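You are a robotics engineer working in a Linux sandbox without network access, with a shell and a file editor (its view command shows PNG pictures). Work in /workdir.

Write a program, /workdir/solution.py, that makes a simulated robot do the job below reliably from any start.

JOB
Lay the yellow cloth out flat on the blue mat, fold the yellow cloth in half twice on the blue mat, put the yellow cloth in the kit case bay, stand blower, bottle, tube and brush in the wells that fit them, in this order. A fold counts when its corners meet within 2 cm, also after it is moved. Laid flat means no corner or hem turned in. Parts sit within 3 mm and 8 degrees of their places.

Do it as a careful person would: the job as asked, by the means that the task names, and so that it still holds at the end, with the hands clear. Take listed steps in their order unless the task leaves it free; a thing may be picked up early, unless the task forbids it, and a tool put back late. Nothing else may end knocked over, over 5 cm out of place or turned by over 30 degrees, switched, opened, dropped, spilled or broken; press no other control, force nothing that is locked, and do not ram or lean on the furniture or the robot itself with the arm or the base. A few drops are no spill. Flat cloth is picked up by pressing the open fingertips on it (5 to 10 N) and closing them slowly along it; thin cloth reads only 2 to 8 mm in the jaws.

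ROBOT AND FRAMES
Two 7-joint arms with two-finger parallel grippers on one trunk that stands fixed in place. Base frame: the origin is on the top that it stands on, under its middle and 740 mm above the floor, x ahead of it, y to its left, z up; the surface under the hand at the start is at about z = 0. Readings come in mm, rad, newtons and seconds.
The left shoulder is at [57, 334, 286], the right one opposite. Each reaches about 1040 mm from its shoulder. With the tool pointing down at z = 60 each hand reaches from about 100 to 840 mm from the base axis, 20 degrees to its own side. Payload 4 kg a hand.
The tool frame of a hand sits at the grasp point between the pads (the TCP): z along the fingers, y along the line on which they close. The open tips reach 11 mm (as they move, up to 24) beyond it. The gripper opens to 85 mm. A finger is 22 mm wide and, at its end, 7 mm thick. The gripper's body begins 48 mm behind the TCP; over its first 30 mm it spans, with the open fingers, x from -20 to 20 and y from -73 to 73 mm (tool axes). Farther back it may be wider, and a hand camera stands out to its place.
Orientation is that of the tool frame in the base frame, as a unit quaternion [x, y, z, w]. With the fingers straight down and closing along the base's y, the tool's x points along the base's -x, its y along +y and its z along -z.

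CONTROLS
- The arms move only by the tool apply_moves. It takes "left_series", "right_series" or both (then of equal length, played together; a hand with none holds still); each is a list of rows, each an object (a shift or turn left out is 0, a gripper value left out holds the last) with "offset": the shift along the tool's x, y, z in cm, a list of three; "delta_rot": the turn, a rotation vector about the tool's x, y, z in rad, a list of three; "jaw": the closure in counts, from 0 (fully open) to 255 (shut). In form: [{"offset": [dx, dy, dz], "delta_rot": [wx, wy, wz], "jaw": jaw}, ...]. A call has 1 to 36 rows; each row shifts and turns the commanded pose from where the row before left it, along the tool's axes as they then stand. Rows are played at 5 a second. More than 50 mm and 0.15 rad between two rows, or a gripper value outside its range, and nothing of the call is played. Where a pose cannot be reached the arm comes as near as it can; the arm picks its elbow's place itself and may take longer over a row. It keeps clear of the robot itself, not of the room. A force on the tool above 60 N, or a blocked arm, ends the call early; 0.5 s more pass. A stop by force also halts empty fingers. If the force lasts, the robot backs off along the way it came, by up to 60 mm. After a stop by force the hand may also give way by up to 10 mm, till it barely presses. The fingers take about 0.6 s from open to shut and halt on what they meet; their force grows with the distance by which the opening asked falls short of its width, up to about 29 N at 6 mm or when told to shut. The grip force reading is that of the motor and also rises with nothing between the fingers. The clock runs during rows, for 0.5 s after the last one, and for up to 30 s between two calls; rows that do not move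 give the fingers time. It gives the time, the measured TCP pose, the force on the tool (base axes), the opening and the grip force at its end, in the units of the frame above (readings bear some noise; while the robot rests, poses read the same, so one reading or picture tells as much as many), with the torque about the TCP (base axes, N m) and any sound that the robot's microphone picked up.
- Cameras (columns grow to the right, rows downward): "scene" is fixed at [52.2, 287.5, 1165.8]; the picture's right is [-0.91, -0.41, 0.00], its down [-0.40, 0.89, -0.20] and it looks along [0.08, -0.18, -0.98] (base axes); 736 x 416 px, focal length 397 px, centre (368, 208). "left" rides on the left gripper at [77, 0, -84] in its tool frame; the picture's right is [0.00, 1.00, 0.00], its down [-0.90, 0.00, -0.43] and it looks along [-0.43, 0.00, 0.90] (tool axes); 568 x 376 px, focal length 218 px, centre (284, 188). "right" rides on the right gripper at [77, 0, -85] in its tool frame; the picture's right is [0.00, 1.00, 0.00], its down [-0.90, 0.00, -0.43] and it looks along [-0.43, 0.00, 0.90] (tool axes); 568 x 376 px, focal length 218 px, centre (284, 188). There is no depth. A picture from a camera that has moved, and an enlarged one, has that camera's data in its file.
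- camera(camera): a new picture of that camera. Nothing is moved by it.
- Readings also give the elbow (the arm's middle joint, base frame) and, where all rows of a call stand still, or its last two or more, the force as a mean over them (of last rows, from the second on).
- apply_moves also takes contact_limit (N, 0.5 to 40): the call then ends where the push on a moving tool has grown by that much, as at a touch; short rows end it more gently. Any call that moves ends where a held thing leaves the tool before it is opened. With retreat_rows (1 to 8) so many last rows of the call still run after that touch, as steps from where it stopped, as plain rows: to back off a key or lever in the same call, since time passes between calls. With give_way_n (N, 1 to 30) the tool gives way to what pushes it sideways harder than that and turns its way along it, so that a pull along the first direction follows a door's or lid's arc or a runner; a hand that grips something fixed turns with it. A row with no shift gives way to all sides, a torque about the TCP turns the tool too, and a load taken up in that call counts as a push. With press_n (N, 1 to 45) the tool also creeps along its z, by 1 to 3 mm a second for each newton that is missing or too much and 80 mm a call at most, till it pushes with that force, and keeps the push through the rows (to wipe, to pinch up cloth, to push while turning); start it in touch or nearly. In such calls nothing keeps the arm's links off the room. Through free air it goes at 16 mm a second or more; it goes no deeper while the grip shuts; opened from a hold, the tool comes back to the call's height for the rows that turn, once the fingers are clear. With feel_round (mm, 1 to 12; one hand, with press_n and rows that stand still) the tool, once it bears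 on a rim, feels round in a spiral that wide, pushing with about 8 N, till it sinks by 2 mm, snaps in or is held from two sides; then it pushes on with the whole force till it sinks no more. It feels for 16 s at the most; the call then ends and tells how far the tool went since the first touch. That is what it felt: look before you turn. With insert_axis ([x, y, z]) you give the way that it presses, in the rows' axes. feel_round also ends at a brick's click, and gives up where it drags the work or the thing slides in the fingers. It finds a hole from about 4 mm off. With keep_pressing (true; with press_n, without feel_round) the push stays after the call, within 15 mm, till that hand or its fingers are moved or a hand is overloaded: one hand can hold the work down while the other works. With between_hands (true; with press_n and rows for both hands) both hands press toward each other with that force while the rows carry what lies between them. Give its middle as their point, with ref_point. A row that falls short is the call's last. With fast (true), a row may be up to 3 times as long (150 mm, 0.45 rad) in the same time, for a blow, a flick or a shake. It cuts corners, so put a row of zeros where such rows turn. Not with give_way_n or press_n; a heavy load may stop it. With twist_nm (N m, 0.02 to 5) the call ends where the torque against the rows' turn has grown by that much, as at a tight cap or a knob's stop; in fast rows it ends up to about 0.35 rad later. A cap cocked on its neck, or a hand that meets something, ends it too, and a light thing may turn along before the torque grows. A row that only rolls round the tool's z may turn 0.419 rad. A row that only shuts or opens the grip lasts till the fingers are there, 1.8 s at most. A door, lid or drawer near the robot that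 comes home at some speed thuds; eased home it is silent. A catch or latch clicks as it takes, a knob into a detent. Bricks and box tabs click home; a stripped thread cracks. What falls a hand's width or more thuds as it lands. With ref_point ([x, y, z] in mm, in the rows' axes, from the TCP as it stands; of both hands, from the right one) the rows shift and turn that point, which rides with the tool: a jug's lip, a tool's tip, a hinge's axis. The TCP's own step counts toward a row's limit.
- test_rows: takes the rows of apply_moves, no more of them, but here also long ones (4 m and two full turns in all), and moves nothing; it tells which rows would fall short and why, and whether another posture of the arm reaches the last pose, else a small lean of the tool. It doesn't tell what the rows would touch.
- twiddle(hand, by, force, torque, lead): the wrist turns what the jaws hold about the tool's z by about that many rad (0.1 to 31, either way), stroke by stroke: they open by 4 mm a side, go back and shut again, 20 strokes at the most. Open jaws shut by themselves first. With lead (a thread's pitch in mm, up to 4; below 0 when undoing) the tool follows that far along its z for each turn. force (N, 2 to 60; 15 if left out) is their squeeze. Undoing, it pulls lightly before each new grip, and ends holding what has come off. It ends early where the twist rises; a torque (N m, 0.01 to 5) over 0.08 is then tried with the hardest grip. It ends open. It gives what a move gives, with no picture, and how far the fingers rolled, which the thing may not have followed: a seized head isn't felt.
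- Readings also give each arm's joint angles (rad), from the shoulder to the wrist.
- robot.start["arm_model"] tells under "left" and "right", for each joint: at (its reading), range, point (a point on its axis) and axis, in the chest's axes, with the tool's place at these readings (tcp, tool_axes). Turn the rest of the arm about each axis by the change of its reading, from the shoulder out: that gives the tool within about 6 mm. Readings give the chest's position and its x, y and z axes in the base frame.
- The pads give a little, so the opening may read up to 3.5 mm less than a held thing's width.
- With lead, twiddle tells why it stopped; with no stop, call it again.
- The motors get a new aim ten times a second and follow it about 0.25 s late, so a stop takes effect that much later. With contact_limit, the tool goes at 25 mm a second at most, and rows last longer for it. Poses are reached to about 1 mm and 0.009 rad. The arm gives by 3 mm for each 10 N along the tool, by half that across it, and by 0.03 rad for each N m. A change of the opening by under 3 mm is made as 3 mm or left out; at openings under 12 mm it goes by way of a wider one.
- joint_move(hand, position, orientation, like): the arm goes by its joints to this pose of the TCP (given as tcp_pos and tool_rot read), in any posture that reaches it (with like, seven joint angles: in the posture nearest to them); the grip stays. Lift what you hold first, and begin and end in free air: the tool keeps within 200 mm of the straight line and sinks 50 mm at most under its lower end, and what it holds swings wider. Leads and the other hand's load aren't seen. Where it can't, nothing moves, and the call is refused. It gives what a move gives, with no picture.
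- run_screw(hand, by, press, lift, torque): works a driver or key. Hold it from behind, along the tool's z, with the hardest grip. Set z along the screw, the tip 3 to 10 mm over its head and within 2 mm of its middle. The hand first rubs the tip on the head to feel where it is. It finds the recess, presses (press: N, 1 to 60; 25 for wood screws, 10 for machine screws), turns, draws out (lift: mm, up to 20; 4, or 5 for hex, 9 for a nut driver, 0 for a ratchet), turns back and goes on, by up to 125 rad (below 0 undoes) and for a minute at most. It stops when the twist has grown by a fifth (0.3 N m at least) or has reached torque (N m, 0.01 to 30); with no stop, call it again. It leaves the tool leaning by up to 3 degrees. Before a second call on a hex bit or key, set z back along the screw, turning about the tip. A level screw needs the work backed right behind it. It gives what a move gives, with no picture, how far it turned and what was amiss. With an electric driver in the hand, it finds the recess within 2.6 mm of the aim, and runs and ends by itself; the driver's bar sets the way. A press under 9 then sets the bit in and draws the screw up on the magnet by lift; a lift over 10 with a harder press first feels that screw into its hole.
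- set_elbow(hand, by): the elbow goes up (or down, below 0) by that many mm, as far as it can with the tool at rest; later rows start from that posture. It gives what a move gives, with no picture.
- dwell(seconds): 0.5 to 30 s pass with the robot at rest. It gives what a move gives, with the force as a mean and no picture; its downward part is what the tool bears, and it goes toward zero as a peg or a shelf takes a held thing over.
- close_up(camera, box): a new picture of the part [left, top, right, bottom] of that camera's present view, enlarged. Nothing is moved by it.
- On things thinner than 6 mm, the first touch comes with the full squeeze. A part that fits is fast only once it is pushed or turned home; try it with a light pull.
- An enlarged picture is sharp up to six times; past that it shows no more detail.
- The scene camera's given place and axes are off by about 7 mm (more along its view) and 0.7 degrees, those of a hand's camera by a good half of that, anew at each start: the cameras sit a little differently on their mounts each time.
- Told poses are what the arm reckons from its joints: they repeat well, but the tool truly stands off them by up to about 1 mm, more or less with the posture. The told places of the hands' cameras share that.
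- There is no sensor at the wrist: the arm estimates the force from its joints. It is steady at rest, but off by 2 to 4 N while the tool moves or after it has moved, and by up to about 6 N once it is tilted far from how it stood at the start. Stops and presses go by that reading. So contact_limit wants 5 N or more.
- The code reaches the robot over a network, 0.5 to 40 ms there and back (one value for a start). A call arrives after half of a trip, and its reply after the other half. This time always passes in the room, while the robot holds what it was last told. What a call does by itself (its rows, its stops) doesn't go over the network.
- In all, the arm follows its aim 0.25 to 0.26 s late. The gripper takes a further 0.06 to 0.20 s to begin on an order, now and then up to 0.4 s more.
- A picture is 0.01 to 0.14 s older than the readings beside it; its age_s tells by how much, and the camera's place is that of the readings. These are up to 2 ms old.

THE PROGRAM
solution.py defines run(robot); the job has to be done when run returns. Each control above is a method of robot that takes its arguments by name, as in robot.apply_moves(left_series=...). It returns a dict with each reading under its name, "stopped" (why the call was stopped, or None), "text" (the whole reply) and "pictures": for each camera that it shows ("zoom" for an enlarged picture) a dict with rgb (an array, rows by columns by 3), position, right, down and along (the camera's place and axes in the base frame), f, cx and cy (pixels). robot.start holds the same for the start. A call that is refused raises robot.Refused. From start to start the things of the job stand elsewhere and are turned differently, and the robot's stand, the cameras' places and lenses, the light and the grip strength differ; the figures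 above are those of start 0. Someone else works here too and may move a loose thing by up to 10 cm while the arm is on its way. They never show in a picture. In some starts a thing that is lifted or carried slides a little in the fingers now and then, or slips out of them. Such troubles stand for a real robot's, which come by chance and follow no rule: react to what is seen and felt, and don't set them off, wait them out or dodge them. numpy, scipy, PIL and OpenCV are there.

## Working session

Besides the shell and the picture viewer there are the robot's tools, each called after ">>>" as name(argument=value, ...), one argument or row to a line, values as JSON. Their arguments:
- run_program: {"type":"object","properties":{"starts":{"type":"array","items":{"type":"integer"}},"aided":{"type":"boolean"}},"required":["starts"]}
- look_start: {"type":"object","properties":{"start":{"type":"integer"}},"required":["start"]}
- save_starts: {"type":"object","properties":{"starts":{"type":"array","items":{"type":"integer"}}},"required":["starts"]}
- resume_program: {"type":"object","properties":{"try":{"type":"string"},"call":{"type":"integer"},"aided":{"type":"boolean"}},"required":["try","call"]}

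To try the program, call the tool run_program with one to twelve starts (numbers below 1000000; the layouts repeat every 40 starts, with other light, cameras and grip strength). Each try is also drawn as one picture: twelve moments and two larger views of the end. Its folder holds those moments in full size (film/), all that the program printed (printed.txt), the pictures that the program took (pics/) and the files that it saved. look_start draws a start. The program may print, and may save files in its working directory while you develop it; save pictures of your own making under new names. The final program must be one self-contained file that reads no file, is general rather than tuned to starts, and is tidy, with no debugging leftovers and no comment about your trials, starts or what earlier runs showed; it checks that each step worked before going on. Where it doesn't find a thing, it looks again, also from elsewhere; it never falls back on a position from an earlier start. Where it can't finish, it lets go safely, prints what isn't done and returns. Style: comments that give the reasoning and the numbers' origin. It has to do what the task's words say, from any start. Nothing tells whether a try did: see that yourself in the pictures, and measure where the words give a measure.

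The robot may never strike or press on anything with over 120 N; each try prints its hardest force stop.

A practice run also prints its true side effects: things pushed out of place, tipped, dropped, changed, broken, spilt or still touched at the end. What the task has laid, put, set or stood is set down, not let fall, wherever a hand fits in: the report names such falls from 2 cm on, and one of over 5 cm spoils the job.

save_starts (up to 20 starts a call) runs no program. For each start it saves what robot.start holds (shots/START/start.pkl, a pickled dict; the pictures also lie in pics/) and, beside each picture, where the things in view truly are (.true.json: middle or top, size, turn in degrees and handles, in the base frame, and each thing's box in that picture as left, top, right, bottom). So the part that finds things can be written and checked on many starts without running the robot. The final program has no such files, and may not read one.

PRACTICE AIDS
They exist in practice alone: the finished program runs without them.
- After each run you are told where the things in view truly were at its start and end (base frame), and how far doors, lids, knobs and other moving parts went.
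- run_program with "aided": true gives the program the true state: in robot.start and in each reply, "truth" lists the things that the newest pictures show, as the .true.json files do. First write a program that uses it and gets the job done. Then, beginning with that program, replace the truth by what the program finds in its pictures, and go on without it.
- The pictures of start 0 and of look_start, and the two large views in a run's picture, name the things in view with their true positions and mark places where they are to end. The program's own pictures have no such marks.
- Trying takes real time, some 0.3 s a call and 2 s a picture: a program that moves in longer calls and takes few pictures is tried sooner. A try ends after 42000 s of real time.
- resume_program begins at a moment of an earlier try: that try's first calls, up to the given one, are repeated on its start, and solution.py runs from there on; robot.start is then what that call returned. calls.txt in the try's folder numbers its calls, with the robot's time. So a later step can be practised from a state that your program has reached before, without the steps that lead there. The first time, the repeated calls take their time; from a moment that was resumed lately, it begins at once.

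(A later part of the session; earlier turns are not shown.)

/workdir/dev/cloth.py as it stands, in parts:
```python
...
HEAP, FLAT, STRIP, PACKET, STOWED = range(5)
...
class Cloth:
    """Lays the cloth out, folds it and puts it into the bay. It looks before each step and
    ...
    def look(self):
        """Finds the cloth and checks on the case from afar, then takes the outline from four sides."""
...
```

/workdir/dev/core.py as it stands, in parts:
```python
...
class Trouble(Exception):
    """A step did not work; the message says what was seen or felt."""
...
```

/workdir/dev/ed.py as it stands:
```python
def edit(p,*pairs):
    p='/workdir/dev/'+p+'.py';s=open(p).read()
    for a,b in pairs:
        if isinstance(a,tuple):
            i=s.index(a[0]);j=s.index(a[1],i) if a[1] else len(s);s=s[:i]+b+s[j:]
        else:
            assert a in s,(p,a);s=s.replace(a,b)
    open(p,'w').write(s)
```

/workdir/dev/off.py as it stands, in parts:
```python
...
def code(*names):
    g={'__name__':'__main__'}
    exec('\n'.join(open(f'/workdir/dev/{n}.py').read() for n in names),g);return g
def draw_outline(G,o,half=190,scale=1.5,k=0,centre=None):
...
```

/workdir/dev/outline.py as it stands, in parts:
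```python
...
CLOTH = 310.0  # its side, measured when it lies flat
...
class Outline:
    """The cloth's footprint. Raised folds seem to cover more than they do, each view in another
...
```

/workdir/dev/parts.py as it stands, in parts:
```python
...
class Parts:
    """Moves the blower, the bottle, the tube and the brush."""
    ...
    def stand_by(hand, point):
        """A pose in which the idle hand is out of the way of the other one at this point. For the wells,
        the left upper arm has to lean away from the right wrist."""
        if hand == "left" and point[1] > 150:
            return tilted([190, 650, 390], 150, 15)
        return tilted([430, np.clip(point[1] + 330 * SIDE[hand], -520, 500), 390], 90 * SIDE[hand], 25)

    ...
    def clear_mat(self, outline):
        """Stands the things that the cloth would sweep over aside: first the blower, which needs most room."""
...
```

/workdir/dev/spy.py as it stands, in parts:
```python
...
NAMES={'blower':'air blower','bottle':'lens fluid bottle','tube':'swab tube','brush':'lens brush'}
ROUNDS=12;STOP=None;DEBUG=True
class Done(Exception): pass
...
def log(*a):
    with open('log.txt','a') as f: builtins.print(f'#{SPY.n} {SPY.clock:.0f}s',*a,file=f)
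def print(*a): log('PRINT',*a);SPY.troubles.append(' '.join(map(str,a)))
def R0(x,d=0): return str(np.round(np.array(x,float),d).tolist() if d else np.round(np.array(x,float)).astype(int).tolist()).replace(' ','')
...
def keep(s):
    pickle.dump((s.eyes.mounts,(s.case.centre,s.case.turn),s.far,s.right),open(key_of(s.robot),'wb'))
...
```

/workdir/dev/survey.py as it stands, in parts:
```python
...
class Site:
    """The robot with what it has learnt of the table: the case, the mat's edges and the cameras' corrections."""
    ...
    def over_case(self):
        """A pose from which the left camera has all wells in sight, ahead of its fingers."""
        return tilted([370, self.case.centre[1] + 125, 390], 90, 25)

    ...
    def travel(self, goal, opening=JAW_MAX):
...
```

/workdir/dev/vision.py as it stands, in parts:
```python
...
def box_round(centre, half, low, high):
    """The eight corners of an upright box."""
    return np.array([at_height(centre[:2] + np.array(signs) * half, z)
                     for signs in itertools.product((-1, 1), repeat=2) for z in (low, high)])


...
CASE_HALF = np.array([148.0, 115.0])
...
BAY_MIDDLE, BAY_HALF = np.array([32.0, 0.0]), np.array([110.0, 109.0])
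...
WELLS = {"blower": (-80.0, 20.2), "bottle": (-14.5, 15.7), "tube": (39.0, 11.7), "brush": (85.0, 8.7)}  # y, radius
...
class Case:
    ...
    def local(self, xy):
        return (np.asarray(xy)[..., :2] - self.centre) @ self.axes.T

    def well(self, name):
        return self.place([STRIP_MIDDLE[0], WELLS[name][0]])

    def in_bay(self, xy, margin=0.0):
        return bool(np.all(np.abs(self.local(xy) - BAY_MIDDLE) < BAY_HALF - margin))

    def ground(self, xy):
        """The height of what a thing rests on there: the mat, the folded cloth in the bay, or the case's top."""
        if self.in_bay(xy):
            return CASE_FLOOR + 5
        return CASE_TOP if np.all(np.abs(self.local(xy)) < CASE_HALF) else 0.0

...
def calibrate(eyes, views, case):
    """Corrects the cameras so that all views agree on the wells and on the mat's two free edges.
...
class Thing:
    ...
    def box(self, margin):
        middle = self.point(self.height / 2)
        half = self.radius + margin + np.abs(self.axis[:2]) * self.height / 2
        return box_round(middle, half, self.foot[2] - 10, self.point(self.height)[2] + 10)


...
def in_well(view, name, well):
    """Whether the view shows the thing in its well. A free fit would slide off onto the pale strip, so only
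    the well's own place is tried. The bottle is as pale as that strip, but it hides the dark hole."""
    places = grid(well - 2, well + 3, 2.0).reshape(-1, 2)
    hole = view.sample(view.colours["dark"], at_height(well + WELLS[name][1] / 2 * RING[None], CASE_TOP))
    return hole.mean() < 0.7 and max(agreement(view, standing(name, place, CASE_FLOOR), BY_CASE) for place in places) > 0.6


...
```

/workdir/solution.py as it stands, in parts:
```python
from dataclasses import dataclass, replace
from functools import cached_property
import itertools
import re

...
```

```bash
cd /workdir/dev; cat > main.py <<'EOF'
# ---------------------------------------------------------------- the job


def check_case(site):
    """A last look, with the hands clear: all that was put into the case has to be there still."""
    site.travel({"left": site.over_case(), "right": Parts.stand_by("right", site.case.centre - (0, 150))})
    case = site.case
    view = site.eyes.look("left", box_round(case.centre, CASE_HALF + 15, 0, 60))
    amiss = [name for name in WELLS if not in_well(site.eyes.look("left", site.things[name].box(20)), name, case.well(name))]
    outline = Outline([view], case.outline().min(axis=0), case.outline().max(axis=0), case.ground(case.centre))
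    log('CHECK', amiss, round(outline.area / (CLOTH / 2) ** 2, 2), R0(np.min(BAY_HALF - np.abs(case.local(outline.line) - BAY_MIDDLE), axis=0)))
    if not case.in_bay(outline.line, -6):  # from one side, the packet's height shifts its outline by that much
        amiss.append("cloth")
    if amiss:
        raise Trouble(f"the case doesn't show the {' and the '.join(amiss)} in place")


def persist(step, recover):
    """Tries a step up to three times, and leaves the hands free after each failure. Returns whether it worked."""
    for _ in range(3):
        try:
            step()
            return True
        except Trouble as trouble:
            print("A step failed:", trouble)
            recover()
    return False


def run(robot):
    site = Site(robot)
    cloth, parts = Cloth(site), Parts(site)
    steps = [("finding the case and the mat", site.survey, site.withdraw),
             ("making room on the mat", lambda: parts.clear_mat(cloth.look()), parts.recover),
             ("laying out, folding and stowing the cloth", cloth.finish, cloth.recover),
             ("finding the four things", parts.locate, parts.recover),
             *((f"standing the {name} in its well", partial(parts.stand, name), parts.recover) for name in WELLS),
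             ("checking the case", partial(check_case, site), site.withdraw)]
    for index, (_, step, recover) in enumerate(steps):
        if not persist(step, recover):
            print("Not done:", "; ".join(title for title, *_ in steps[index:]))
            return
    print("Done: the cloth lies folded in the bay, and the four things stand in their wells.")
EOF
cat > devrun.py <<'EOF'
job=run
@guarded
def run(r):
    global STOP
    STOP=lambda c:r.clock>(820 if c.stage==0 else 1100) and c.stage!=4
    job(r)
EOF
python3 - <<'EOF'
from ed import edit
edit('core',("from functools import cached_property\n","from functools import cached_property, partial\n"),
("""            reply = self.robot.apply_moves(**series, **options)
            self.readings.update(reply)
""","""            try:
                reply = self.robot.apply_moves(**series, **options)
            except self.robot.Refused as refusal:
                return str(refusal)
            self.readings.update(reply)
"""))
edit('survey',("""        self.things, self.stood = {}, []  # by name; the names of those that stand in their wells
""","""        self.things, self.stood = {}, []  # by name; the names of those that stand in their wells
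        if DEBUG: globals()['SITE'] = self
"""),("""        self.case, self.far, self.right = calibrate(self.eyes, views, case)
""","""        self.case, self.far, self.right = calibrate(self.eyes, views, case)
        if DEBUG: keep(self)
"""))
edit('cloth',("""        for _ in range(ROUNDS):
            try:
                outline = self.look()""","""        for _ in range(ROUNDS):
            if self.arms.readings["clock"] > PATIENCE:
                break
            try:
                outline = self.look()"""),
("""HEAP, FLAT, STRIP, PACKET, STOWED = range(5)
""","""HEAP, FLAT, STRIP, PACKET, STOWED = range(5)
ROUNDS, PATIENCE = 70, 2800.0  # looks and seconds, after which the cloth is given up: several times what it needs
"""))
EOF
sed -i 's/^ROUNDS=12;STOP=None/STOP=None/' spy.py
grep -n "wasn't found" -B8 -A6 ../runs/061_*/log.txt | cut -c1-190 | head -30; cat t24.py | head -30; cat fake.py | head -50
```

```text
../runs/061_start46/log.txt-18-#95 94s sides [[112,101],[161,235]] 25.6 4 0.204 -154
../runs/061_start46/log.txt-19-#95 94s STAGE 0 [[336,-80,13],[301,7,1],[380,123,1],[253,9,11]] top 63 open 0.22 
../runs/061_start46/log.txt-20-#95 94s corner [357,127,24] 30.0 [0,0] [24,133,157,208]
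../runs/061_start46/log.txt-21-#98 102s pinch [0.0]
../runs/061_start46/log.txt-22-#99 106s corner [314,-44,24] 30.0 [0,0] [51,60,101,183]
../runs/061_start46/log.txt-23-#102 118s pinch [0.0]
../runs/061_start46/log.txt-24-#103 127s corner [348,-2,24] 40.0 [0,0] [48,118,125,136]
../runs/061_start46/log.txt-25-#106 134s pinch [4.8]
../runs/061_start46/log.txt:26:#130 164s PRINT Trying again: the yellow cloth wasn't found
../runs/061_start46/log.txt-27-#141 184s unwind left 63
../runs/061_start46/log.txt-28-#150 192s look o02
../runs/061_start46/log.txt-29-#150 192s sides [[122,119],[186,217]] 24.0 2 0.223 -91
../runs/061_start46/log.txt-30-#150 192s STAGE 0 [[246,118,1],[272,81,15],[335,66,1],[442,98,1]] top 62 open 0.23 
../runs/061_start46/log.txt-31-#150 192s spread 161 faces 77 to 0
../runs/061_start46/log.txt-32-#153 198s way 48 [(167, 5), (-193, -10), (90, 5), (-270, -10)]
from fake import *
class O:
    def __init__(s,*a): s.R=rect(*a);s.tips=np.array([e.start for e in s.R.values()]);s.middle=s.tips.mean(0)
    def side(s,b): return s.R[int(b)%360]
    def shift_in(s,*a): return np.zeros(2)
    def rim(s,*a): return 0.
class A(Arms):
    def __init__(s): s.aim={h:Pose([400,200*SIDE[h],380],90*SIDE[h]) for h in HANDS};s.jaw=dict.fromkeys(HANDS,85.);s.t=0;s.at=None;s.bad=0;s.gap=s.ag=99;s.ez=0
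    def move(s,*steps,**o):
        hands=[h for h in HANDS if any(h in {**(q.poses or {}),**(q.jaws or {})} for q in steps)];assert hands
        rows=s.rows_for(steps,hands);s.t+=.2*len(rows)+.5
        for r,aim,jaw in rows:
            b=[h for h in hands if not in_reach(h,aim[h],170)]
            if b and not s.bad: print('   BAD',b,aim[b[0]].pos.round(),round(aim[b[0]].yaw),aim[b[0]].lean.round(),plain_posture(b[0],aim[b[0]]).round())
            if arms_gap(aim)<s.ag: s.at=aim['right'].pos.round()
            s.bad+=len(b);s.ag=min(s.ag,arms_gap(aim));s.gap=min(s.gap,hands_gap(aim,max(jaw.values())),*(SITE.clearance(hand_balls(aim[h],jaw[h])) for h in hands))
        _,s.aim,s.jaw=rows[-1]
    def pose(s,h): return s.aim[h]
    def width(s,h): return 2.
    def winding(s,h): return 0
    def can_follow(s,w): return True
E0=G['eased']
def ez(h,p):
    q=E0(h,p);SITE.arms.ez=max(SITE.arms.ez,np.linalg.norm(q.lean-p.lean));return q
G['eased']=ez;import sys;G['VAR']=lambda:int(sys.argv[1])
for cx,cy in((345,260),(345,360),(295,260),(295,360)):
    SITE=s=site(cx,cy);s.arms=A();s.eyes=types.SimpleNamespace(look=lambda *a:None);c=Cloth(s);m=c.middle
    c.corner_seen=lambda h,g,*a:g+.5
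    def go(n,stage,*r):
        c.stage=stage;c.advance(O(*r));a=s.arms
from off import *
G=code('core','vision','survey','outline','hang','cloth','parts');G['log']=lambda *a:None;G['DEBUG']=False;G['R0']=lambda *a:''
globals().update({k:v for k,v in G.items() if not k.startswith('__')})
import types,time
def site(cx,cy):
    s=Site.__new__(Site);s.case=Case(np.array([cx,cy],float),0);s.far=cx+186;s.right=cy-732;s.things={};s.stood=[]
    s.arms=types.SimpleNamespace(aim={h:Pose([400,200*SIDE[h],380],90*SIDE[h]) for h in HANDS});return s
def show(w): return None if w is None else (round(w.cost),w.ends['left'],[(round(p.yaw),round(float(p.lean@heading(p.yaw)))) for q in(w.poses[0],w.poses[-1]) for p in q.values()])
def rect(x0,x1,y0,y1):
    P=np.array([[x1,y0],[x1,y1],[x0,y1],[x0,y0]],float)
    return {b:Edge(P[i],P[(i+1)%4]) for i,b in enumerate((0,90,180,270))}
if __name__=='__main__':
  for cx,cy in((345,360),(295,360),(345,260),(295,260)):
    c=Cloth(site(cx,cy));m=c.middle;print('==',cx,cy,m)
    R=rect(m[0]-155,m[0]+155,m[1]-155,m[1]+155)
    for b,out in((0,0),(180,180),(90,0),(90,180),(270,0),(270,180)):
        t=time.time();end=m+155*heading(out);run=min(end[0]-29-NEAR,370) if out==0 else 335
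        print('spread',b,out,show(c.trailing_way(R[b],281,end,out,run)),round(time.time()-t,1))
    def fold(R,o,layers):
        start,end=pinch_points(R[o],29),pinch_points(R[(o+180)%360],29,4+3*layers)[::-1]
        t=time.time();print('fold',o,show(c.pair_way([start+s*(end-start)+90*np.sin(np.pi*s)*UP for s in np.linspace(0,1,11)])),round(time.time()-t,1))
    fold(R,180,1)
    R=rect(m[0],m[0]+155,m[1]-155,m[1]+155);fold(R,90,2);fold(R,270,2)
    for y in(m[1]-150,m[1]):
        R=rect(m[0],m[0]+150,y,y+155);print('stow',show(c.trailing_way(R[0],133,c.site.case.place(BAY_MIDDLE+[75,0]),0,135)))
```

```bash
cd /workdir/dev; sed -i 's/    c.corner_seen=lambda h,g,\*a:g+.5/    c.corner_seen=lambda h,g,*a:g+.5;c.left_behind=lambda h:False/' t24.py; python3 t24.py 0 | cut -c1-150 | head -40
cat > ../final <<'EOF'
#!/usr/bin/env python3
import re,ast,sys
src='\n\n\n'.join(open(f'/workdir/dev/{n}.py').read().strip('\n') for n in 'head core vision survey outline hang cloth parts main'.split())+'\n'
src=src.replace('"""\n\n\nfrom dataclasses','"""\nfrom dataclasses')
out=''.join(l for l in src.splitlines(True) if not re.match(r'\s*(log\(|if DEBUG)',l))
ast.parse(out)
assert not re.search(r'\b(DEBUG|SPY|log|R0|dump\w*|keep\w*\(|pickle|open\()',re.sub(r'#.*|""".*?"""','',out).replace('keeps','')),re.findall(r'.*\b(?:DEBUG|SPY|log|R0|pickle)\b.*',out)
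open(sys.argv[1] if len(sys.argv)>1 else '/workdir/solution.py','w').write(out);print(len(out.splitlines()),'lines')
EOF
cat > head.py <<'EOF'
"""Packs the kit case: lays the yellow cloth out, folds it twice, puts it into the bay, and stands
the blower, the bottle, the tube and the brush in their wells.

The hands' cameras are first corrected against the case's wells and the mat's edges. Whatever stands in
the cloth's way is moved to the mat's right edge. Each later step begins with a look, and goes on from
what that shows, so a step that failed, or a thing that was moved or has slipped, is made good.
"""
EOF
chmod +x ../final; ../final /tmp/f.py; python3 -m pyflakes /tmp/f.py 2>&1 | head; cd ..; ./mk core vision survey outline hang cloth parts main spy lib3 devrun
```

```text
  sm 15 bad 0 gap 35 99 None ez 4 |  sm 14 bad 0 gap 30 59 [ 225. -179.   95.] ez 0 |  sm 18 bad 0 gap 30 -121 [168.  80. 190.] ez 0 |  F1 18 bad 0 ga
  sm 15 bad 0 gap 35 99 None ez 4 |  sm 14 bad 0 gap 30 59 [225. -83.  93.] ez 0 |  sm 14 bad 0 gap 30 12 [230. 180. 190.] ez 0 |  F1 18 bad 0 gap 53 
  stow 31 bad 1 gap 14 32 [279. 293. 219.] ez 8 |
  sm 15 bad 0 gap 35 84 [ 271. -183.  190.] ez 0 |  sm 13 bad 0 gap 24 30 [ 176. -181.   25.] ez 4 |  sm 14 bad 0 gap 29 24 [ 436. -190.  190.] ez 0 |
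  sm 15 bad 0 gap 35 92 [334. -88. 190.] ez 4 |  sm 13 bad 0 gap 24 31 [175. -83.  93.] ez 0 |  sm 14 bad 0 gap 30 22 [202. 142. 209.] ez 4 |  F1 19 b
2435 lines
python3.13: No module named pyflakes
```

```bash
cd /workdir/dev; python3 t24.py 0 | tr '|' '\n' | grep -E "BAD|stow|T2|F2|push|drag" | cut -c1-150
```

```text
  T2 37 bad 0 gap 29 46 [496. -66.  49.] ez 4 
  push 9 bad 0 gap 72 99 [496. -66.  49.] ez 0 
  stow 31 bad 0 gap 14 46 [547. -67.  52.] ez 4 
  T2 37 bad 0 gap 29 46 [496. -66.  49.] ez 4 
  push 9 bad 0 gap 99 99 [496. -66.  49.] ez 0 
   BAD ['right'] [444. 290.  42.] -270 [ 10. -11.] [  52.   73.    0.   28.  -16.   76. -138.]
  stow 31 bad 1 gap 14 32 [279. 293. 219.] ez 8 
  T2 38 bad 0 gap 29 46 [446. -66.  49.] ez 0 
  push 9 bad 0 gap 72 99 [446. -66.  49.] ez 0 
  stow 31 bad 0 gap 14 46 [497. -67.  52.] ez 0 
  T2 38 bad 0 gap 29 46 [446. -66.  49.] ez 0 
  push 9 bad 0 gap 99 99 [446. -66.  49.] ez 0 
  stow 32 bad 0 gap 14 25 [229. 293. 219.] ez 4 
```

>>> run_program(
  starts=[53,54,55,56,57,58,59,62,63,64,65,67],
  aided=true,
)

```text
start 53: the program ran to its end; ended at 814 s after 542 calls; force stops 0; side effects: none; picture: runs/064_start53/film.png
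truly, at the start (base frame, mm): yellow cloth middle [311.0, 38.0, 16.0], its own corners [[295.0, -82.0, 3.0], [310.0, 14.0, 1.0], [376.0, 149.0, 1.0], [411.0, 33.0, 1.0]], 23% lying open; blue mat top [235.0, 60.0, 0.0], turned 90.0 degrees; kit case bay top [377.0, 360.0, 4.0], turned 90.0 degrees; air blower middle [351.0, -286.0, 58.0], turned -116.0 degrees; lens fluid bottle middle [360.0, -63.0, 40.0], turned 93.0 degrees; swab tube middle [306.0, -160.0, 40.0], turned -5.0 degrees; lens brush middle [364.0, -167.0, 37.0], turned 66.0 degrees; kit case middle [345.0, 360.0, 14.0], turned 90.0 degrees
truly, at the end (base frame, mm): yellow cloth middle [366.0, 354.0, 7.0], its own corners [[447.0, 285.0, 8.0], [448.0, 288.0, 9.0], [451.0, 293.0, 9.0], [441.0, 281.0, 5.0]], 26% lying open; blue mat top [235.0, 60.0, 0.0], turned 90.0 degrees; kit case bay top [379.0, 362.0, 4.0], turned 89.0 degrees; air blower middle [235.0, 283.0, 62.0], turned -133.0 degrees; lens fluid bottle middle [236.0, 349.0, 44.0], turned 93.0 degrees; swab tube middle [236.0, 403.0, 44.0], turned 22.0 degrees; lens brush middle [237.0, 449.0, 41.0], turned 51.0 degrees; kit case middle [347.0, 362.0, 14.0], turned 89.0 degrees; brown shipping box lid flap middle [315.0, 643.0, 2.0], turned to 0.0 degrees (shut 90.0, open 0.0)
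truly, parts that move: brown shipping box lid flap turns from 90 (shut) to 0 (open) degrees: 0 at the start, 0 to 0 on the way, 0 at the end; brown shipping box lid turns from 90 (shut) to 0 (open) degrees: 0 at the start, 0 to 0 on the way, 0 at the end; brown shipping box right lid wing turns from 90 (shut) to 0 (open) degrees: 0 at the start, 0 to 0 on the way, 0 at the end; brown shipping box left lid wing turns from 90 (shut) to 0 (open) degrees: 0 at the start, 0 to 0 on the way, 0 at the end
ok 813s stages 0000101112334 troubles 1

start 54: the program ran to its end; ended at 825 s after 556 calls; force stops 0; side effects: none; picture: runs/064_start54/film.png
truly, at the start (base frame, mm): yellow cloth middle [241.0, 30.0, 20.0], its own corners [[245.0, -88.0, 1.0], [227.0, 0.0, 11.0], [276.0, 157.0, 1.0], [225.0, 10.0, 47.0]], 19% lying open; blue mat top [235.0, 60.0, 0.0], turned 90.0 degrees; kit case bay top [377.0, 360.0, 4.0], turned 90.0 degrees; air blower middle [390.0, -135.0, 58.0], turned 34.0 degrees; lens fluid bottle middle [441.0, -220.0, 40.0], turned 33.0 degrees; swab tube middle [324.0, -277.0, 40.0], turned 137.0 degrees; lens brush middle [232.0, -165.0, 37.0], turned 56.0 degrees; kit case middle [345.0, 360.0, 14.0], turned 90.0 degrees
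truly, at the end (base frame, mm): yellow cloth middle [353.0, 45.0, 8.0], its own corners [[189.0, -84.0, 3.0], [502.0, -107.0, 7.0], [497.0, 204.0, 1.0], [234.0, 171.0, 3.0]], 84% lying open; blue mat top [235.0, 60.0, 0.0], turned 90.0 degrees; kit case bay top [377.0, 360.0, 4.0], turned 90.0 degrees; air blower middle [264.0, 64.0, 27.0], turned 49.0 degrees; lens fluid bottle middle [449.0, -277.0, 40.0], turned 33.0 degrees; swab tube middle [324.0, -277.0, 40.0], turned 137.0 degrees; lens brush middle [384.0, -277.0, 37.0], turned 56.0 degrees; kit case middle [345.0, 360.0, 14.0], turned 90.0 degrees
truly, parts that move: brown shipping box lid flap turns from 90 (shut) to 0 (open) degrees: 0 at the start, 0 to 0 on the way, 0 at the end; brown shipping box lid turns from 90 (shut) to 0 (open) degrees: 0 at the start, 0 to 0 on the way, 0 at the end; brown shipping box right lid wing turns from 90 (shut) to 0 (open) degrees: 0 at the start, 0 to 0 on the way, 0 at the end; brown shipping box left lid wing turns from 90 (shut) to 0 (open) degrees: 0 at the start, 0 to 0 on the way, 0 at the end
stop 825s stages 0001100000000 troubles 6

start 55: the program ran to its end; ended at 855 s after 553 calls; force stops 0; side effects: none; picture: runs/064_start55/film.png
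truly, at the start (base frame, mm): yellow cloth middle [261.0, 12.0, 18.0], its own corners [[320.0, -97.0, 1.0], [251.0, -15.0, 4.0], [283.0, 103.0, 1.0], [332.0, 10.0, 26.0]], 21% lying open; blue mat top [235.0, 10.0, 0.0], turned 90.0 degrees; kit case bay top [377.0, 310.0, 4.0], turned 90.0 degrees; air blower middle [366.0, -163.0, 58.0], turned -156.0 degrees; lens fluid bottle middle [155.0, -371.0, 40.0], turned -91.0 degrees; swab tube middle [341.0, -233.0, 40.0], turned -153.0 degrees; lens brush middle [176.0, -283.0, 37.0], turned 96.0 degrees; kit case middle [345.0, 310.0, 14.0], turned 90.0 degrees
truly, at the end (base frame, mm): yellow cloth middle [265.0, -19.0, 3.0], its own corners [[241.0, 127.0, 17.0], [423.0, 21.0, 1.0], [258.0, -228.0, 15.0], [357.0, -65.0, 4.0]], 58% lying open; blue mat top [235.0, 10.0, 0.0], turned 90.0 degrees; kit case bay top [377.0, 310.0, 4.0], turned 90.0 degrees; air blower middle [384.0, -326.0, 58.0], turned -156.0 degrees; lens fluid bottle middle [155.0, -371.0, 40.0], turned -91.0 degrees; swab tube middle [480.0, -326.0, 40.0], turned -153.0 degrees; lens brush middle [289.0, -327.0, 37.0], turned 126.0 degrees; kit case middle [345.0, 310.0, 14.0], turned 90.0 degrees
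truly, parts that move: brown shipping box lid flap turns from 90 (shut) to 0 (open) degrees: 0 at the start, 0 to 0 on the way, 0 at the end; brown shipping box lid turns from 90 (shut) to 0 (open) degrees: 0 at the start, 0 to 0 on the way, 0 at the end; brown shipping box right lid wing turns from 90 (shut) to 0 (open) degrees: 0 at the start, 0 to 0 on the way, 0 at the end; brown shipping box left lid wing turns from 90 (shut) to 0 (open) degrees: 0 at the start, 0 to 0 on the way, 0 at the end
stop 855s stages 000111000111222200 troubles 3

start 56: the program ran to its end; ended at 753 s after 488 calls; force stops 0; side effects: none; picture: runs/064_start56/film.png
truly, at the start (base frame, mm): yellow cloth middle [251.0, -16.0, 21.0], its own corners [[243.0, -154.0, 3.0], [222.0, -57.0, 10.0], [270.0, 32.0, 6.0], [230.0, -71.0, 47.0]], 19% lying open; blue mat top [235.0, 60.0, 0.0], turned 90.0 degrees; kit case bay top [377.0, 360.0, 4.0], turned 90.0 degrees; air blower middle [405.0, -76.0, 58.0], turned -61.0 degrees; lens fluid bottle middle [302.0, -304.0, 40.0], turned 122.0 degrees; swab tube middle [462.0, -178.0, 40.0], turned 152.0 degrees; lens brush middle [226.0, -180.0, 37.0], turned 61.0 degrees; kit case middle [345.0, 360.0, 14.0], turned 90.0 degrees
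truly, at the end (base frame, mm): yellow cloth middle [375.0, 361.0, 7.0], its own corners [[454.0, 284.0, 5.0], [448.0, 287.0, 16.0], [454.0, 293.0, 13.0], [452.0, 286.0, 6.0]], 26% lying open; blue mat top [235.0, 60.0, 0.0], turned 90.0 degrees; kit case bay top [378.0, 361.0, 4.0], turned 90.0 degrees; air blower middle [234.0, 282.0, 62.0], turned 103.0 degrees; lens fluid bottle middle [234.0, 348.0, 44.0], turned 122.0 degrees; swab tube middle [235.0, 402.0, 44.0], turned -180.0 degrees; lens brush middle [235.0, 448.0, 41.0], turned 48.0 degrees; kit case middle [346.0, 361.0, 14.0], turned 90.0 degrees; brown shipping box lid flap middle [315.0, 643.0, 2.0], turned to 0.0 degrees (shut 90.0, open 0.0)
truly, parts that move: brown shipping box lid flap turns from 90 (shut) to 0 (open) degrees: 0 at the start, 0 to 0 on the way, 0 at the end; brown shipping box lid turns from 90 (shut) to 0 (open) degrees: 0 at the start, 0 to 0 on the way, 0 at the end; brown shipping box right lid wing turns from 90 (shut) to 0 (open) degrees: 0 at the start, 0 to 0 on the way, 0 at the end; brown shipping box left lid wing turns from 90 (shut) to 0 (open) degrees: 0 at the start, 0 to 0 on the way, 0 at the end; brown shipping box left back ear turns from 90 (shut) to 0 (open) degrees: 0 at the start, 0 to 0 on the way, 0 at the end; brown shipping box back wall turns from 90 (shut) to 0 (open) degrees: -0 at the start, -0 to -0 on the way, -0 at the end; brown shipping box right back ear turns from 90 (shut) to 0 (open) degrees: 0 at the start, 0 to 0 on the way, 0 at the end
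ok 753s stages 000001112334 troubles 1

start 57: the program ran to its end; ended at 1229 s after 817 calls; force stops 0; side effects: none; picture: runs/064_start57/film.png
truly, at the start (base frame, mm): yellow cloth middle [261.0, 60.0, 16.0], its own corners [[258.0, -71.0, 1.0], [232.0, 14.0, 1.0], [305.0, 204.0, 1.0], [233.0, 48.0, 35.0]], 22% lying open; blue mat top [235.0, 60.0, 0.0], turned 90.0 degrees; kit case bay top [377.0, 360.0, 4.0], turned 90.0 degrees; air blower middle [470.0, -317.0, 58.0], turned -32.0 degrees; lens fluid bottle middle [387.0, -142.0, 40.0], turned -68.0 degrees; swab tube middle [456.0, -153.0, 40.0], turned -164.0 degrees; lens brush middle [312.0, -110.0, 37.0], turned 101.0 degrees; kit case middle [345.0, 360.0, 14.0], turned 90.0 degrees
truly, at the end (base frame, mm): yellow cloth middle [375.0, 355.0, 7.0], its own corners [[448.0, 284.0, 8.0], [457.0, 290.0, 13.0], [456.0, 289.0, 12.0], [460.0, 293.0, 8.0]], 26% lying open; blue mat top [235.0, 60.0, 0.0], turned 90.0 degrees; kit case bay top [377.0, 360.0, 4.0], turned 90.0 degrees; air blower middle [233.0, 281.0, 62.0], turned -33.0 degrees; lens fluid bottle middle [234.0, 346.0, 44.0], turned -98.0 degrees; swab tube middle [233.0, 400.0, 44.0], turned -119.0 degrees; lens brush middle [234.0, 446.0, 41.0], turned 88.0 degrees; kit case middle [345.0, 360.0, 14.0], turned 90.0 degrees; brown shipping box lid flap middle [315.0, 643.0, 2.0], turned to 0.0 degrees (shut 90.0, open 0.0)
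truly, parts that move: brown shipping box lid flap turns from 90 (shut) to 0 (open) degrees: 0 at the start, 0 to 0 on the way, 0 at the end; brown shipping box lid turns from 90 (shut) to 0 (open) degrees: 0 at the start, 0 to 0 on the way, 0 at the end; brown shipping box right lid wing turns from 90 (shut) to 0 (open) degrees: 0 at the start, 0 to 0 on the way, 0 at the end; brown shipping box left lid wing turns from 90 (shut) to 0 (open) degrees: 0 at the start, 0 to 0 on the way, 0 at the end; brown shipping box left back ear turns from 90 (shut) to 0 (open) degrees: 0 at the start, 0 to 0 on the way, 0 at the end; brown shipping box back wall turns from 90 (shut) to 0 (open) degrees: -0 at the start, -0 to -0 on the way, -0 at the end; brown shipping box right back ear turns from 90 (shut) to 0 (open) degrees: 0 at the start, 0 to 0 on the way, 0 at the end
ok 1229s stages 0001123300000001123334 troubles 1

start 58: the program ran to its end; ended at 836 s after 512 calls; force stops 0; side effects: none; picture: runs/064_start58/film.png
truly, at the start (base frame, mm): yellow cloth middle [199.0, 33.0, 16.0], its own corners [[263.0, -73.0, 18.0], [191.0, -13.0, 6.0], [246.0, 148.0, 3.0], [133.0, -23.0, 1.0]], 27% lying open; blue mat top [185.0, 60.0, 0.0], turned 90.0 degrees; kit case bay top [327.0, 360.0, 4.0], turned 90.0 degrees; air blower middle [220.0, -304.0, 58.0], turned -134.0 degrees; lens fluid bottle middle [309.0, -195.0, 40.0], turned 100.0 degrees; swab tube middle [293.0, -273.0, 40.0], turned 168.0 degrees; lens brush middle [365.0, -194.0, 37.0], turned 74.0 degrees; kit case middle [295.0, 360.0, 14.0], turned 90.0 degrees
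truly, at the end (base frame, mm): yellow cloth middle [306.0, 45.0, 3.0], its own corners [[202.0, -107.0, 4.0], [156.0, 197.0, 1.0], [444.0, 202.0, 1.0], [459.0, -101.0, 1.0]], 92% lying open; blue mat top [185.0, 60.0, 0.0], turned 90.0 degrees; kit case bay top [327.0, 360.0, 4.0], turned 90.0 degrees; air blower middle [220.0, -304.0, 58.0], turned -134.0 degrees; lens fluid bottle middle [370.0, -277.0, 40.0], turned 100.0 degrees; swab tube middle [293.0, -273.0, 40.0], turned 168.0 degrees; lens brush middle [433.0, -276.0, 37.0], turned 104.0 degrees
truly, parts that move: brown shipping box lid flap turns from 90 (shut) to 0 (open) degrees: 0 at the start, 0 to 0 on the way, 0 at the end; brown shipping box lid turns from 90 (shut) to 0 (open) degrees: 0 at the start, 0 to 0 on the way, 0 at the end; brown shipping box right lid wing turns from 90 (shut) to 0 (open) degrees: 0 at the start, 0 to 0 on the way, 0 at the end; brown shipping box left lid wing turns from 90 (shut) to 0 (open) degrees: 0 at the start, 0 to 0 on the way, 0 at the end
stop 836s stages 00000000000000000 troubles 1

start 59: the program ran to its end; ended at 1213 s after 757 calls; force stops 0; side effects: none; picture: runs/064_start59/film.png
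truly, at the start (base frame, mm): yellow cloth middle [232.0, 46.0, 17.0], its own corners [[283.0, -97.0, 1.0], [231.0, 5.0, 1.0], [234.0, 138.0, 1.0], [238.0, 13.0, 49.0]], 24% lying open; blue mat top [235.0, 60.0, 0.0], turned 90.0 degrees; kit case bay top [377.0, 360.0, 4.0], turned 90.0 degrees; air blower middle [385.0, -205.0, 58.0], turned -162.0 degrees; lens fluid bottle middle [161.0, -302.0, 40.0], turned -24.0 degrees; swab tube middle [178.0, -149.0, 40.0], turned -163.0 degrees; lens brush middle [298.0, -253.0, 37.0], turned 70.0 degrees; kit case middle [345.0, 360.0, 14.0], turned 90.0 degrees
truly, at the end (base frame, mm): yellow cloth middle [380.0, 354.0, 8.0], its own corners [[460.0, 285.0, 5.0], [458.0, 288.0, 18.0], [459.0, 291.0, 18.0], [460.0, 293.0, 8.0]], 26% lying open; blue mat top [235.0, 60.0, 0.0], turned 90.0 degrees; kit case bay top [377.0, 361.0, 4.0], turned 90.0 degrees; air blower middle [233.0, 282.0, 62.0], turned -120.0 degrees; lens fluid bottle middle [234.0, 348.0, 44.0], turned -25.0 degrees; swab tube middle [233.0, 402.0, 44.0], turned -163.0 degrees; lens brush middle [233.0, 448.0, 41.0], turned 55.0 degrees; kit case middle [345.0, 361.0, 14.0], turned 90.0 degrees; brown shipping box lid flap middle [315.0, 643.0, 2.0], turned to 0.0 degrees (shut 90.0, open 0.0)
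truly, parts that move: brown shipping box lid flap turns from 90 (shut) to 0 (open) degrees: 0 at the start, 0 to 0 on the way, 0 at the end; brown shipping box lid turns from 90 (shut) to 0 (open) degrees: 0 at the start, 0 to 0 on the way, 0 at the end; brown shipping box right lid wing turns from 90 (shut) to 0 (open) degrees: 0 at the start, 0 to 0 on the way, 0 at the end; brown shipping box left lid wing turns from 90 (shut) to 0 (open) degrees: 0 at the start, 0 to 0 on the way, 0 at the end; brown shipping box left back ear turns from 90 (shut) to 0 (open) degrees: 0 at the start, 0 to 0 on the way, 0 at the end; brown shipping box back wall turns from 90 (shut) to 0 (open) degrees: -0 at the start, -0 to -0 on the way, -0 at the end; brown shipping box right back ear turns from 90 (shut) to 0 (open) degrees: 0 at the start, 0 to 0 on the way, 0 at the end
ok 1212s stages 000000000000001112334 troubles 2

start 62: the program ran to its end; ended at 809 s after 533 calls; force stops 0; side effects: none; picture: runs/064_start62/film.png
truly, at the start (base frame, mm): yellow cloth middle [237.0, 47.0, 20.0], its own corners [[214.0, -73.0, 1.0], [209.0, 23.0, 12.0], [309.0, 171.0, 1.0], [198.0, 21.0, 28.0]], 17% lying open; blue mat top [235.0, 60.0, 0.0], turned 90.0 degrees; kit case bay top [377.0, 360.0, 4.0], turned 90.0 degrees; air blower middle [314.0, -291.0, 58.0], turned 31.0 degrees; lens fluid bottle middle [206.0, -138.0, 40.0], turned 60.0 degrees; swab tube middle [307.0, -122.0, 40.0], turned -112.0 degrees; lens brush middle [395.0, -195.0, 37.0], turned 81.0 degrees; kit case middle [345.0, 360.0, 14.0], turned 90.0 degrees
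truly, at the end (base frame, mm): yellow cloth middle [383.0, 354.0, 7.0], its own corners [[466.0, 293.0, 15.0], [466.0, 292.0, 14.0], [468.0, 289.0, 5.0], [465.0, 292.0, 15.0]], 26% lying open; blue mat top [235.0, 60.0, 0.0], turned 90.0 degrees; kit case bay top [377.0, 361.0, 4.0], turned 90.0 degrees; air blower middle [234.0, 282.0, 62.0], turned 16.0 degrees; lens fluid bottle middle [233.0, 349.0, 44.0], turned 135.0 degrees; swab tube middle [234.0, 402.0, 44.0], turned -112.0 degrees; lens brush middle [233.0, 448.0, 41.0], turned 58.0 degrees; kit case middle [345.0, 362.0, 14.0], turned 90.0 degrees; brown shipping box lid flap middle [315.0, 643.0, 2.0], turned to 0.0 degrees (shut 90.0, open 0.0)
truly, parts that move: brown shipping box lid flap turns from 90 (shut) to 0 (open) degrees: 0 at the start, 0 to 0 on the way, 0 at the end; brown shipping box lid turns from 90 (shut) to 0 (open) degrees: 0 at the start, 0 to 0 on the way, 0 at the end; brown shipping box right lid wing turns from 90 (shut) to 0 (open) degrees: 0 at the start, 0 to 0 on the way, 0 at the end; brown shipping box left lid wing turns from 90 (shut) to 0 (open) degrees: 0 at the start, 0 to 0 on the way, 0 at the end; brown shipping box left back ear turns from 90 (shut) to 0 (open) degrees: 0 at the start, 0 to 0 on the way, 0 at the end; brown shipping box back wall turns from 90 (shut) to 0 (open) degrees: -0 at the start, -0 to -0 on the way, -0 at the end; brown shipping box right back ear turns from 90 (shut) to 0 (open) degrees: 0 at the start, 0 to 0 on the way, 0 at the end
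ok 809s stages 00000112334 troubles 1

start 63: the program ran to its end; ended at 593 s after 408 calls; force stops 0; side effects: none; picture: runs/064_start63/film.png
truly, at the start (base frame, mm): yellow cloth middle [217.0, 57.0, 21.0], its own corners [[218.0, -89.0, 1.0], [191.0, 26.0, 3.0], [254.0, 118.0, 15.0], [225.0, 1.0, 54.0]], 21% lying open; blue mat top [235.0, 60.0, 0.0], turned 90.0 degrees; kit case bay top [377.0, 360.0, 4.0], turned 90.0 degrees; air blower middle [328.0, -312.0, 58.0], turned -164.0 degrees; lens fluid bottle middle [451.0, -257.0, 40.0], turned -70.0 degrees; swab tube middle [206.0, -109.0, 40.0], turned 105.0 degrees; lens brush middle [369.0, -95.0, 37.0], turned 95.0 degrees; kit case middle [345.0, 360.0, 14.0], turned 90.0 degrees
truly, at the end (base frame, mm): yellow cloth middle [363.0, 353.0, 7.0], its own corners [[446.0, 290.0, 5.0], [442.0, 284.0, 5.0], [444.0, 283.0, 12.0], [444.0, 283.0, 7.0]], 26% lying open; blue mat top [235.0, 60.0, 0.0], turned 90.0 degrees; kit case bay top [376.0, 361.0, 4.0], turned 90.0 degrees; air blower middle [232.0, 282.0, 62.0], turned -149.0 degrees; lens fluid bottle middle [232.0, 348.0, 44.0], turned 35.0 degrees; swab tube middle [232.0, 402.0, 44.0], turned 133.0 degrees; lens brush middle [232.0, 448.0, 41.0], turned 80.0 degrees; kit case middle [344.0, 361.0, 14.0], turned 90.0 degrees; brown shipping box lid flap middle [315.0, 643.0, 2.0], turned to 0.0 degrees (shut 90.0, open 0.0)
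truly, parts that move: brown shipping box lid flap turns from 90 (shut) to 0 (open) degrees: 0 at the start, 0 to 0 on the way, 0 at the end; brown shipping box lid turns from 90 (shut) to 0 (open) degrees: 0 at the start, 0 to 0 on the way, 0 at the end; brown shipping box right lid wing turns from 90 (shut) to 0 (open) degrees: 0 at the start, 0 to 0 on the way, 0 at the end; brown shipping box left lid wing turns from 90 (shut) to 0 (open) degrees: 0 at the start, 0 to 0 on the way, 0 at the end; brown shipping box left back ear turns from 90 (shut) to 0 (open) degrees: 0 at the start, 0 to 0 on the way, 0 at the end; brown shipping box back wall turns from 90 (shut) to 0 (open) degrees: -0 at the start, -0 to -0 on the way, -0 at the end; brown shipping box right back ear turns from 90 (shut) to 0 (open) degrees: 0 at the start, 0 to 0 on the way, 0 at the end
ok 593s stages 001112334 troubles 1

start 64: the program ran to its end; ended at 628 s after 435 calls; force stops 0; side effects: none; picture: runs/064_start64/film.png
truly, at the start (base frame, mm): yellow cloth middle [247.0, 79.0, 18.0], its own corners [[251.0, -68.0, 1.0], [216.0, 31.0, 10.0], [311.0, 156.0, 1.0], [206.0, 88.0, 19.0]], 22% lying open; blue mat top [235.0, 60.0, 0.0], turned 90.0 degrees; kit case bay top [377.0, 360.0, 4.0], turned 90.0 degrees; air blower middle [369.0, -62.0, 58.0], turned -93.0 degrees; lens fluid bottle middle [335.0, -170.0, 40.0], turned -61.0 degrees; swab tube middle [443.0, -146.0, 40.0], turned 16.0 degrees; lens brush middle [232.0, -169.0, 37.0], turned 89.0 degrees; kit case middle [345.0, 360.0, 14.0], turned 90.0 degrees
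truly, at the end (base frame, mm): yellow cloth middle [384.0, 350.0, 7.0], its own corners [[468.0, 284.0, 5.0], [468.0, 285.0, 6.0], [469.0, 293.0, 13.0], [467.0, 290.0, 17.0]], 26% lying open; blue mat top [235.0, 60.0, 0.0], turned 90.0 degrees; kit case bay top [379.0, 361.0, 4.0], turned 90.0 degrees; air blower middle [235.0, 282.0, 62.0], turned -94.0 degrees; lens fluid bottle middle [235.0, 349.0, 44.0], turned -16.0 degrees; swab tube middle [235.0, 402.0, 44.0], turned 17.0 degrees; lens brush middle [236.0, 448.0, 41.0], turned 73.0 degrees; kit case middle [347.0, 361.0, 14.0], turned 90.0 degrees
truly, parts that move: brown shipping box lid flap turns from 90 (shut) to 0 (open) degrees: 0 at the start, 0 to 0 on the way, 0 at the end; brown shipping box lid turns from 90 (shut) to 0 (open) degrees: 0 at the start, 0 to 0 on the way, 0 at the end; brown shipping box right lid wing turns from 90 (shut) to 0 (open) degrees: 0 at the start, 0 to 0 on the way, 0 at the end; brown shipping box left lid wing turns from 90 (shut) to 0 (open) degrees: 0 at the start, 0 to 0 on the way, 0 at the end; brown shipping box left back ear turns from 90 (shut) to 0 (open) degrees: 0 at the start, 0 to 0 on the way, 0 at the end; brown shipping box back wall turns from 90 (shut) to 0 (open) degrees: -0 at the start, -0 to -0 on the way, -0 at the end; brown shipping box right back ear turns from 90 (shut) to 0 (open) degrees: 0 at the start, 0 to 0 on the way, 0 at the end
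ok 628s stages 001112334 troubles 1

start 65: the program ran to its end; ended at 835 s after 532 calls; force stops 0; side effects: none; picture: runs/064_start65/film.png
truly, at the start (base frame, mm): yellow cloth middle [232.0, 78.0, 21.0], its own corners [[253.0, -35.0, 7.0], [205.0, 34.0, 8.0], [295.0, 193.0, 1.0], [182.0, 45.0, 1.0]], 18% lying open; blue mat top [235.0, 60.0, 0.0], turned 90.0 degrees; kit case bay top [377.0, 360.0, 4.0], turned 90.0 degrees; air blower middle [356.0, -86.0, 58.0], turned 164.0 degrees; lens fluid bottle middle [457.0, -267.0, 40.0], turned -108.0 degrees; swab tube middle [340.0, -320.0, 40.0], turned 74.0 degrees; lens brush middle [267.0, -98.0, 37.0], turned 113.0 degrees; kit case middle [345.0, 360.0, 14.0], turned 90.0 degrees
truly, at the end (base frame, mm): yellow cloth middle [352.0, 61.0, 3.0], its own corners [[482.0, 118.0, 3.0], [508.0, -87.0, 1.0], [199.0, -93.0, 1.0], [206.0, 213.0, 12.0]], 87% lying open; blue mat top [235.0, 60.0, 0.0], turned 90.0 degrees; kit case bay top [377.0, 360.0, 4.0], turned 90.0 degrees; air blower middle [304.0, -261.0, 58.0], turned -164.0 degrees; lens fluid bottle middle [457.0, -267.0, 40.0], turned -108.0 degrees; swab tube middle [340.0, -320.0, 40.0], turned 74.0 degrees; lens brush middle [384.0, -263.0, 37.0], turned 113.0 degrees; kit case middle [345.0, 360.0, 14.0], turned 90.0 degrees
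truly, parts that move: brown shipping box lid flap turns from 90 (shut) to 0 (open) degrees: 0 at the start, 0 to 0 on the way, 0 at the end; brown shipping box lid turns from 90 (shut) to 0 (open) degrees: 0 at the start, 0 to 0 on the way, 0 at the end; brown shipping box right lid wing turns from 90 (shut) to 0 (open) degrees: 0 at the start, 0 to 0 on the way, 0 at the end; brown shipping box left lid wing turns from 90 (shut) to 0 (open) degrees: 0 at the start, 0 to 0 on the way, 0 at the end
stop 835s stages 000001101011123300 troubles 1

start 67: the program ran to its end; ended at 830 s after 468 calls; force stops 0; side effects: none; picture: runs/064_start67/film.png
truly, at the start (base frame, mm): yellow cloth middle [326.0, -29.0, 23.0], its own corners [[284.0, -142.0, 11.0], [298.0, -39.0, 2.0], [394.0, 61.0, 1.0], [298.0, -46.0, 42.0]], 20% lying open; blue mat top [235.0, 10.0, 0.0], turned 90.0 degrees; kit case bay top [377.0, 310.0, 4.0], turned 90.0 degrees; air blower middle [406.0, -284.0, 58.0], turned -105.0 degrees; lens fluid bottle middle [338.0, -305.0, 40.0], turned 4.0 degrees; swab tube middle [239.0, -149.0, 40.0], turned -78.0 degrees; lens brush middle [404.0, -186.0, 37.0], turned 108.0 degrees; kit case middle [345.0, 310.0, 14.0], turned 90.0 degrees
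truly, at the end (base frame, mm): yellow cloth middle [350.0, 3.0, 1.0], its own corners [[204.0, -159.0, 5.0], [504.0, -145.0, 12.0], [504.0, 167.0, 1.0], [189.0, 154.0, 3.0]], 98% lying open; blue mat top [235.0, 10.0, 0.0], turned 90.0 degrees; kit case bay top [377.0, 310.0, 4.0], turned 90.0 degrees; air blower middle [449.0, -326.0, 58.0], turned -105.0 degrees; lens fluid bottle middle [338.0, -305.0, 40.0], turned 4.0 degrees; swab tube middle [354.0, -375.0, 40.0], turned -78.0 degrees; lens brush middle [289.0, -360.0, 37.0], turned 108.0 degrees; kit case middle [345.0, 310.0, 14.0], turned 90.0 degrees
truly, parts that move: brown shipping box lid flap turns from 90 (shut) to 0 (open) degrees: 0 at the start, 0 to 0 on the way, 0 at the end; brown shipping box lid turns from 90 (shut) to 0 (open) degrees: 0 at the start, 0 to 0 on the way, 0 at the end; brown shipping box right lid wing turns from 90 (shut) to 0 (open) degrees: 0 at the start, 0 to 0 on the way, 0 at the end; brown shipping box left lid wing turns from 90 (shut) to 0 (open) degrees: 0 at the start, 0 to 0 on the way, 0 at the end
stop 830s stages 000000000000 troubles 0
```

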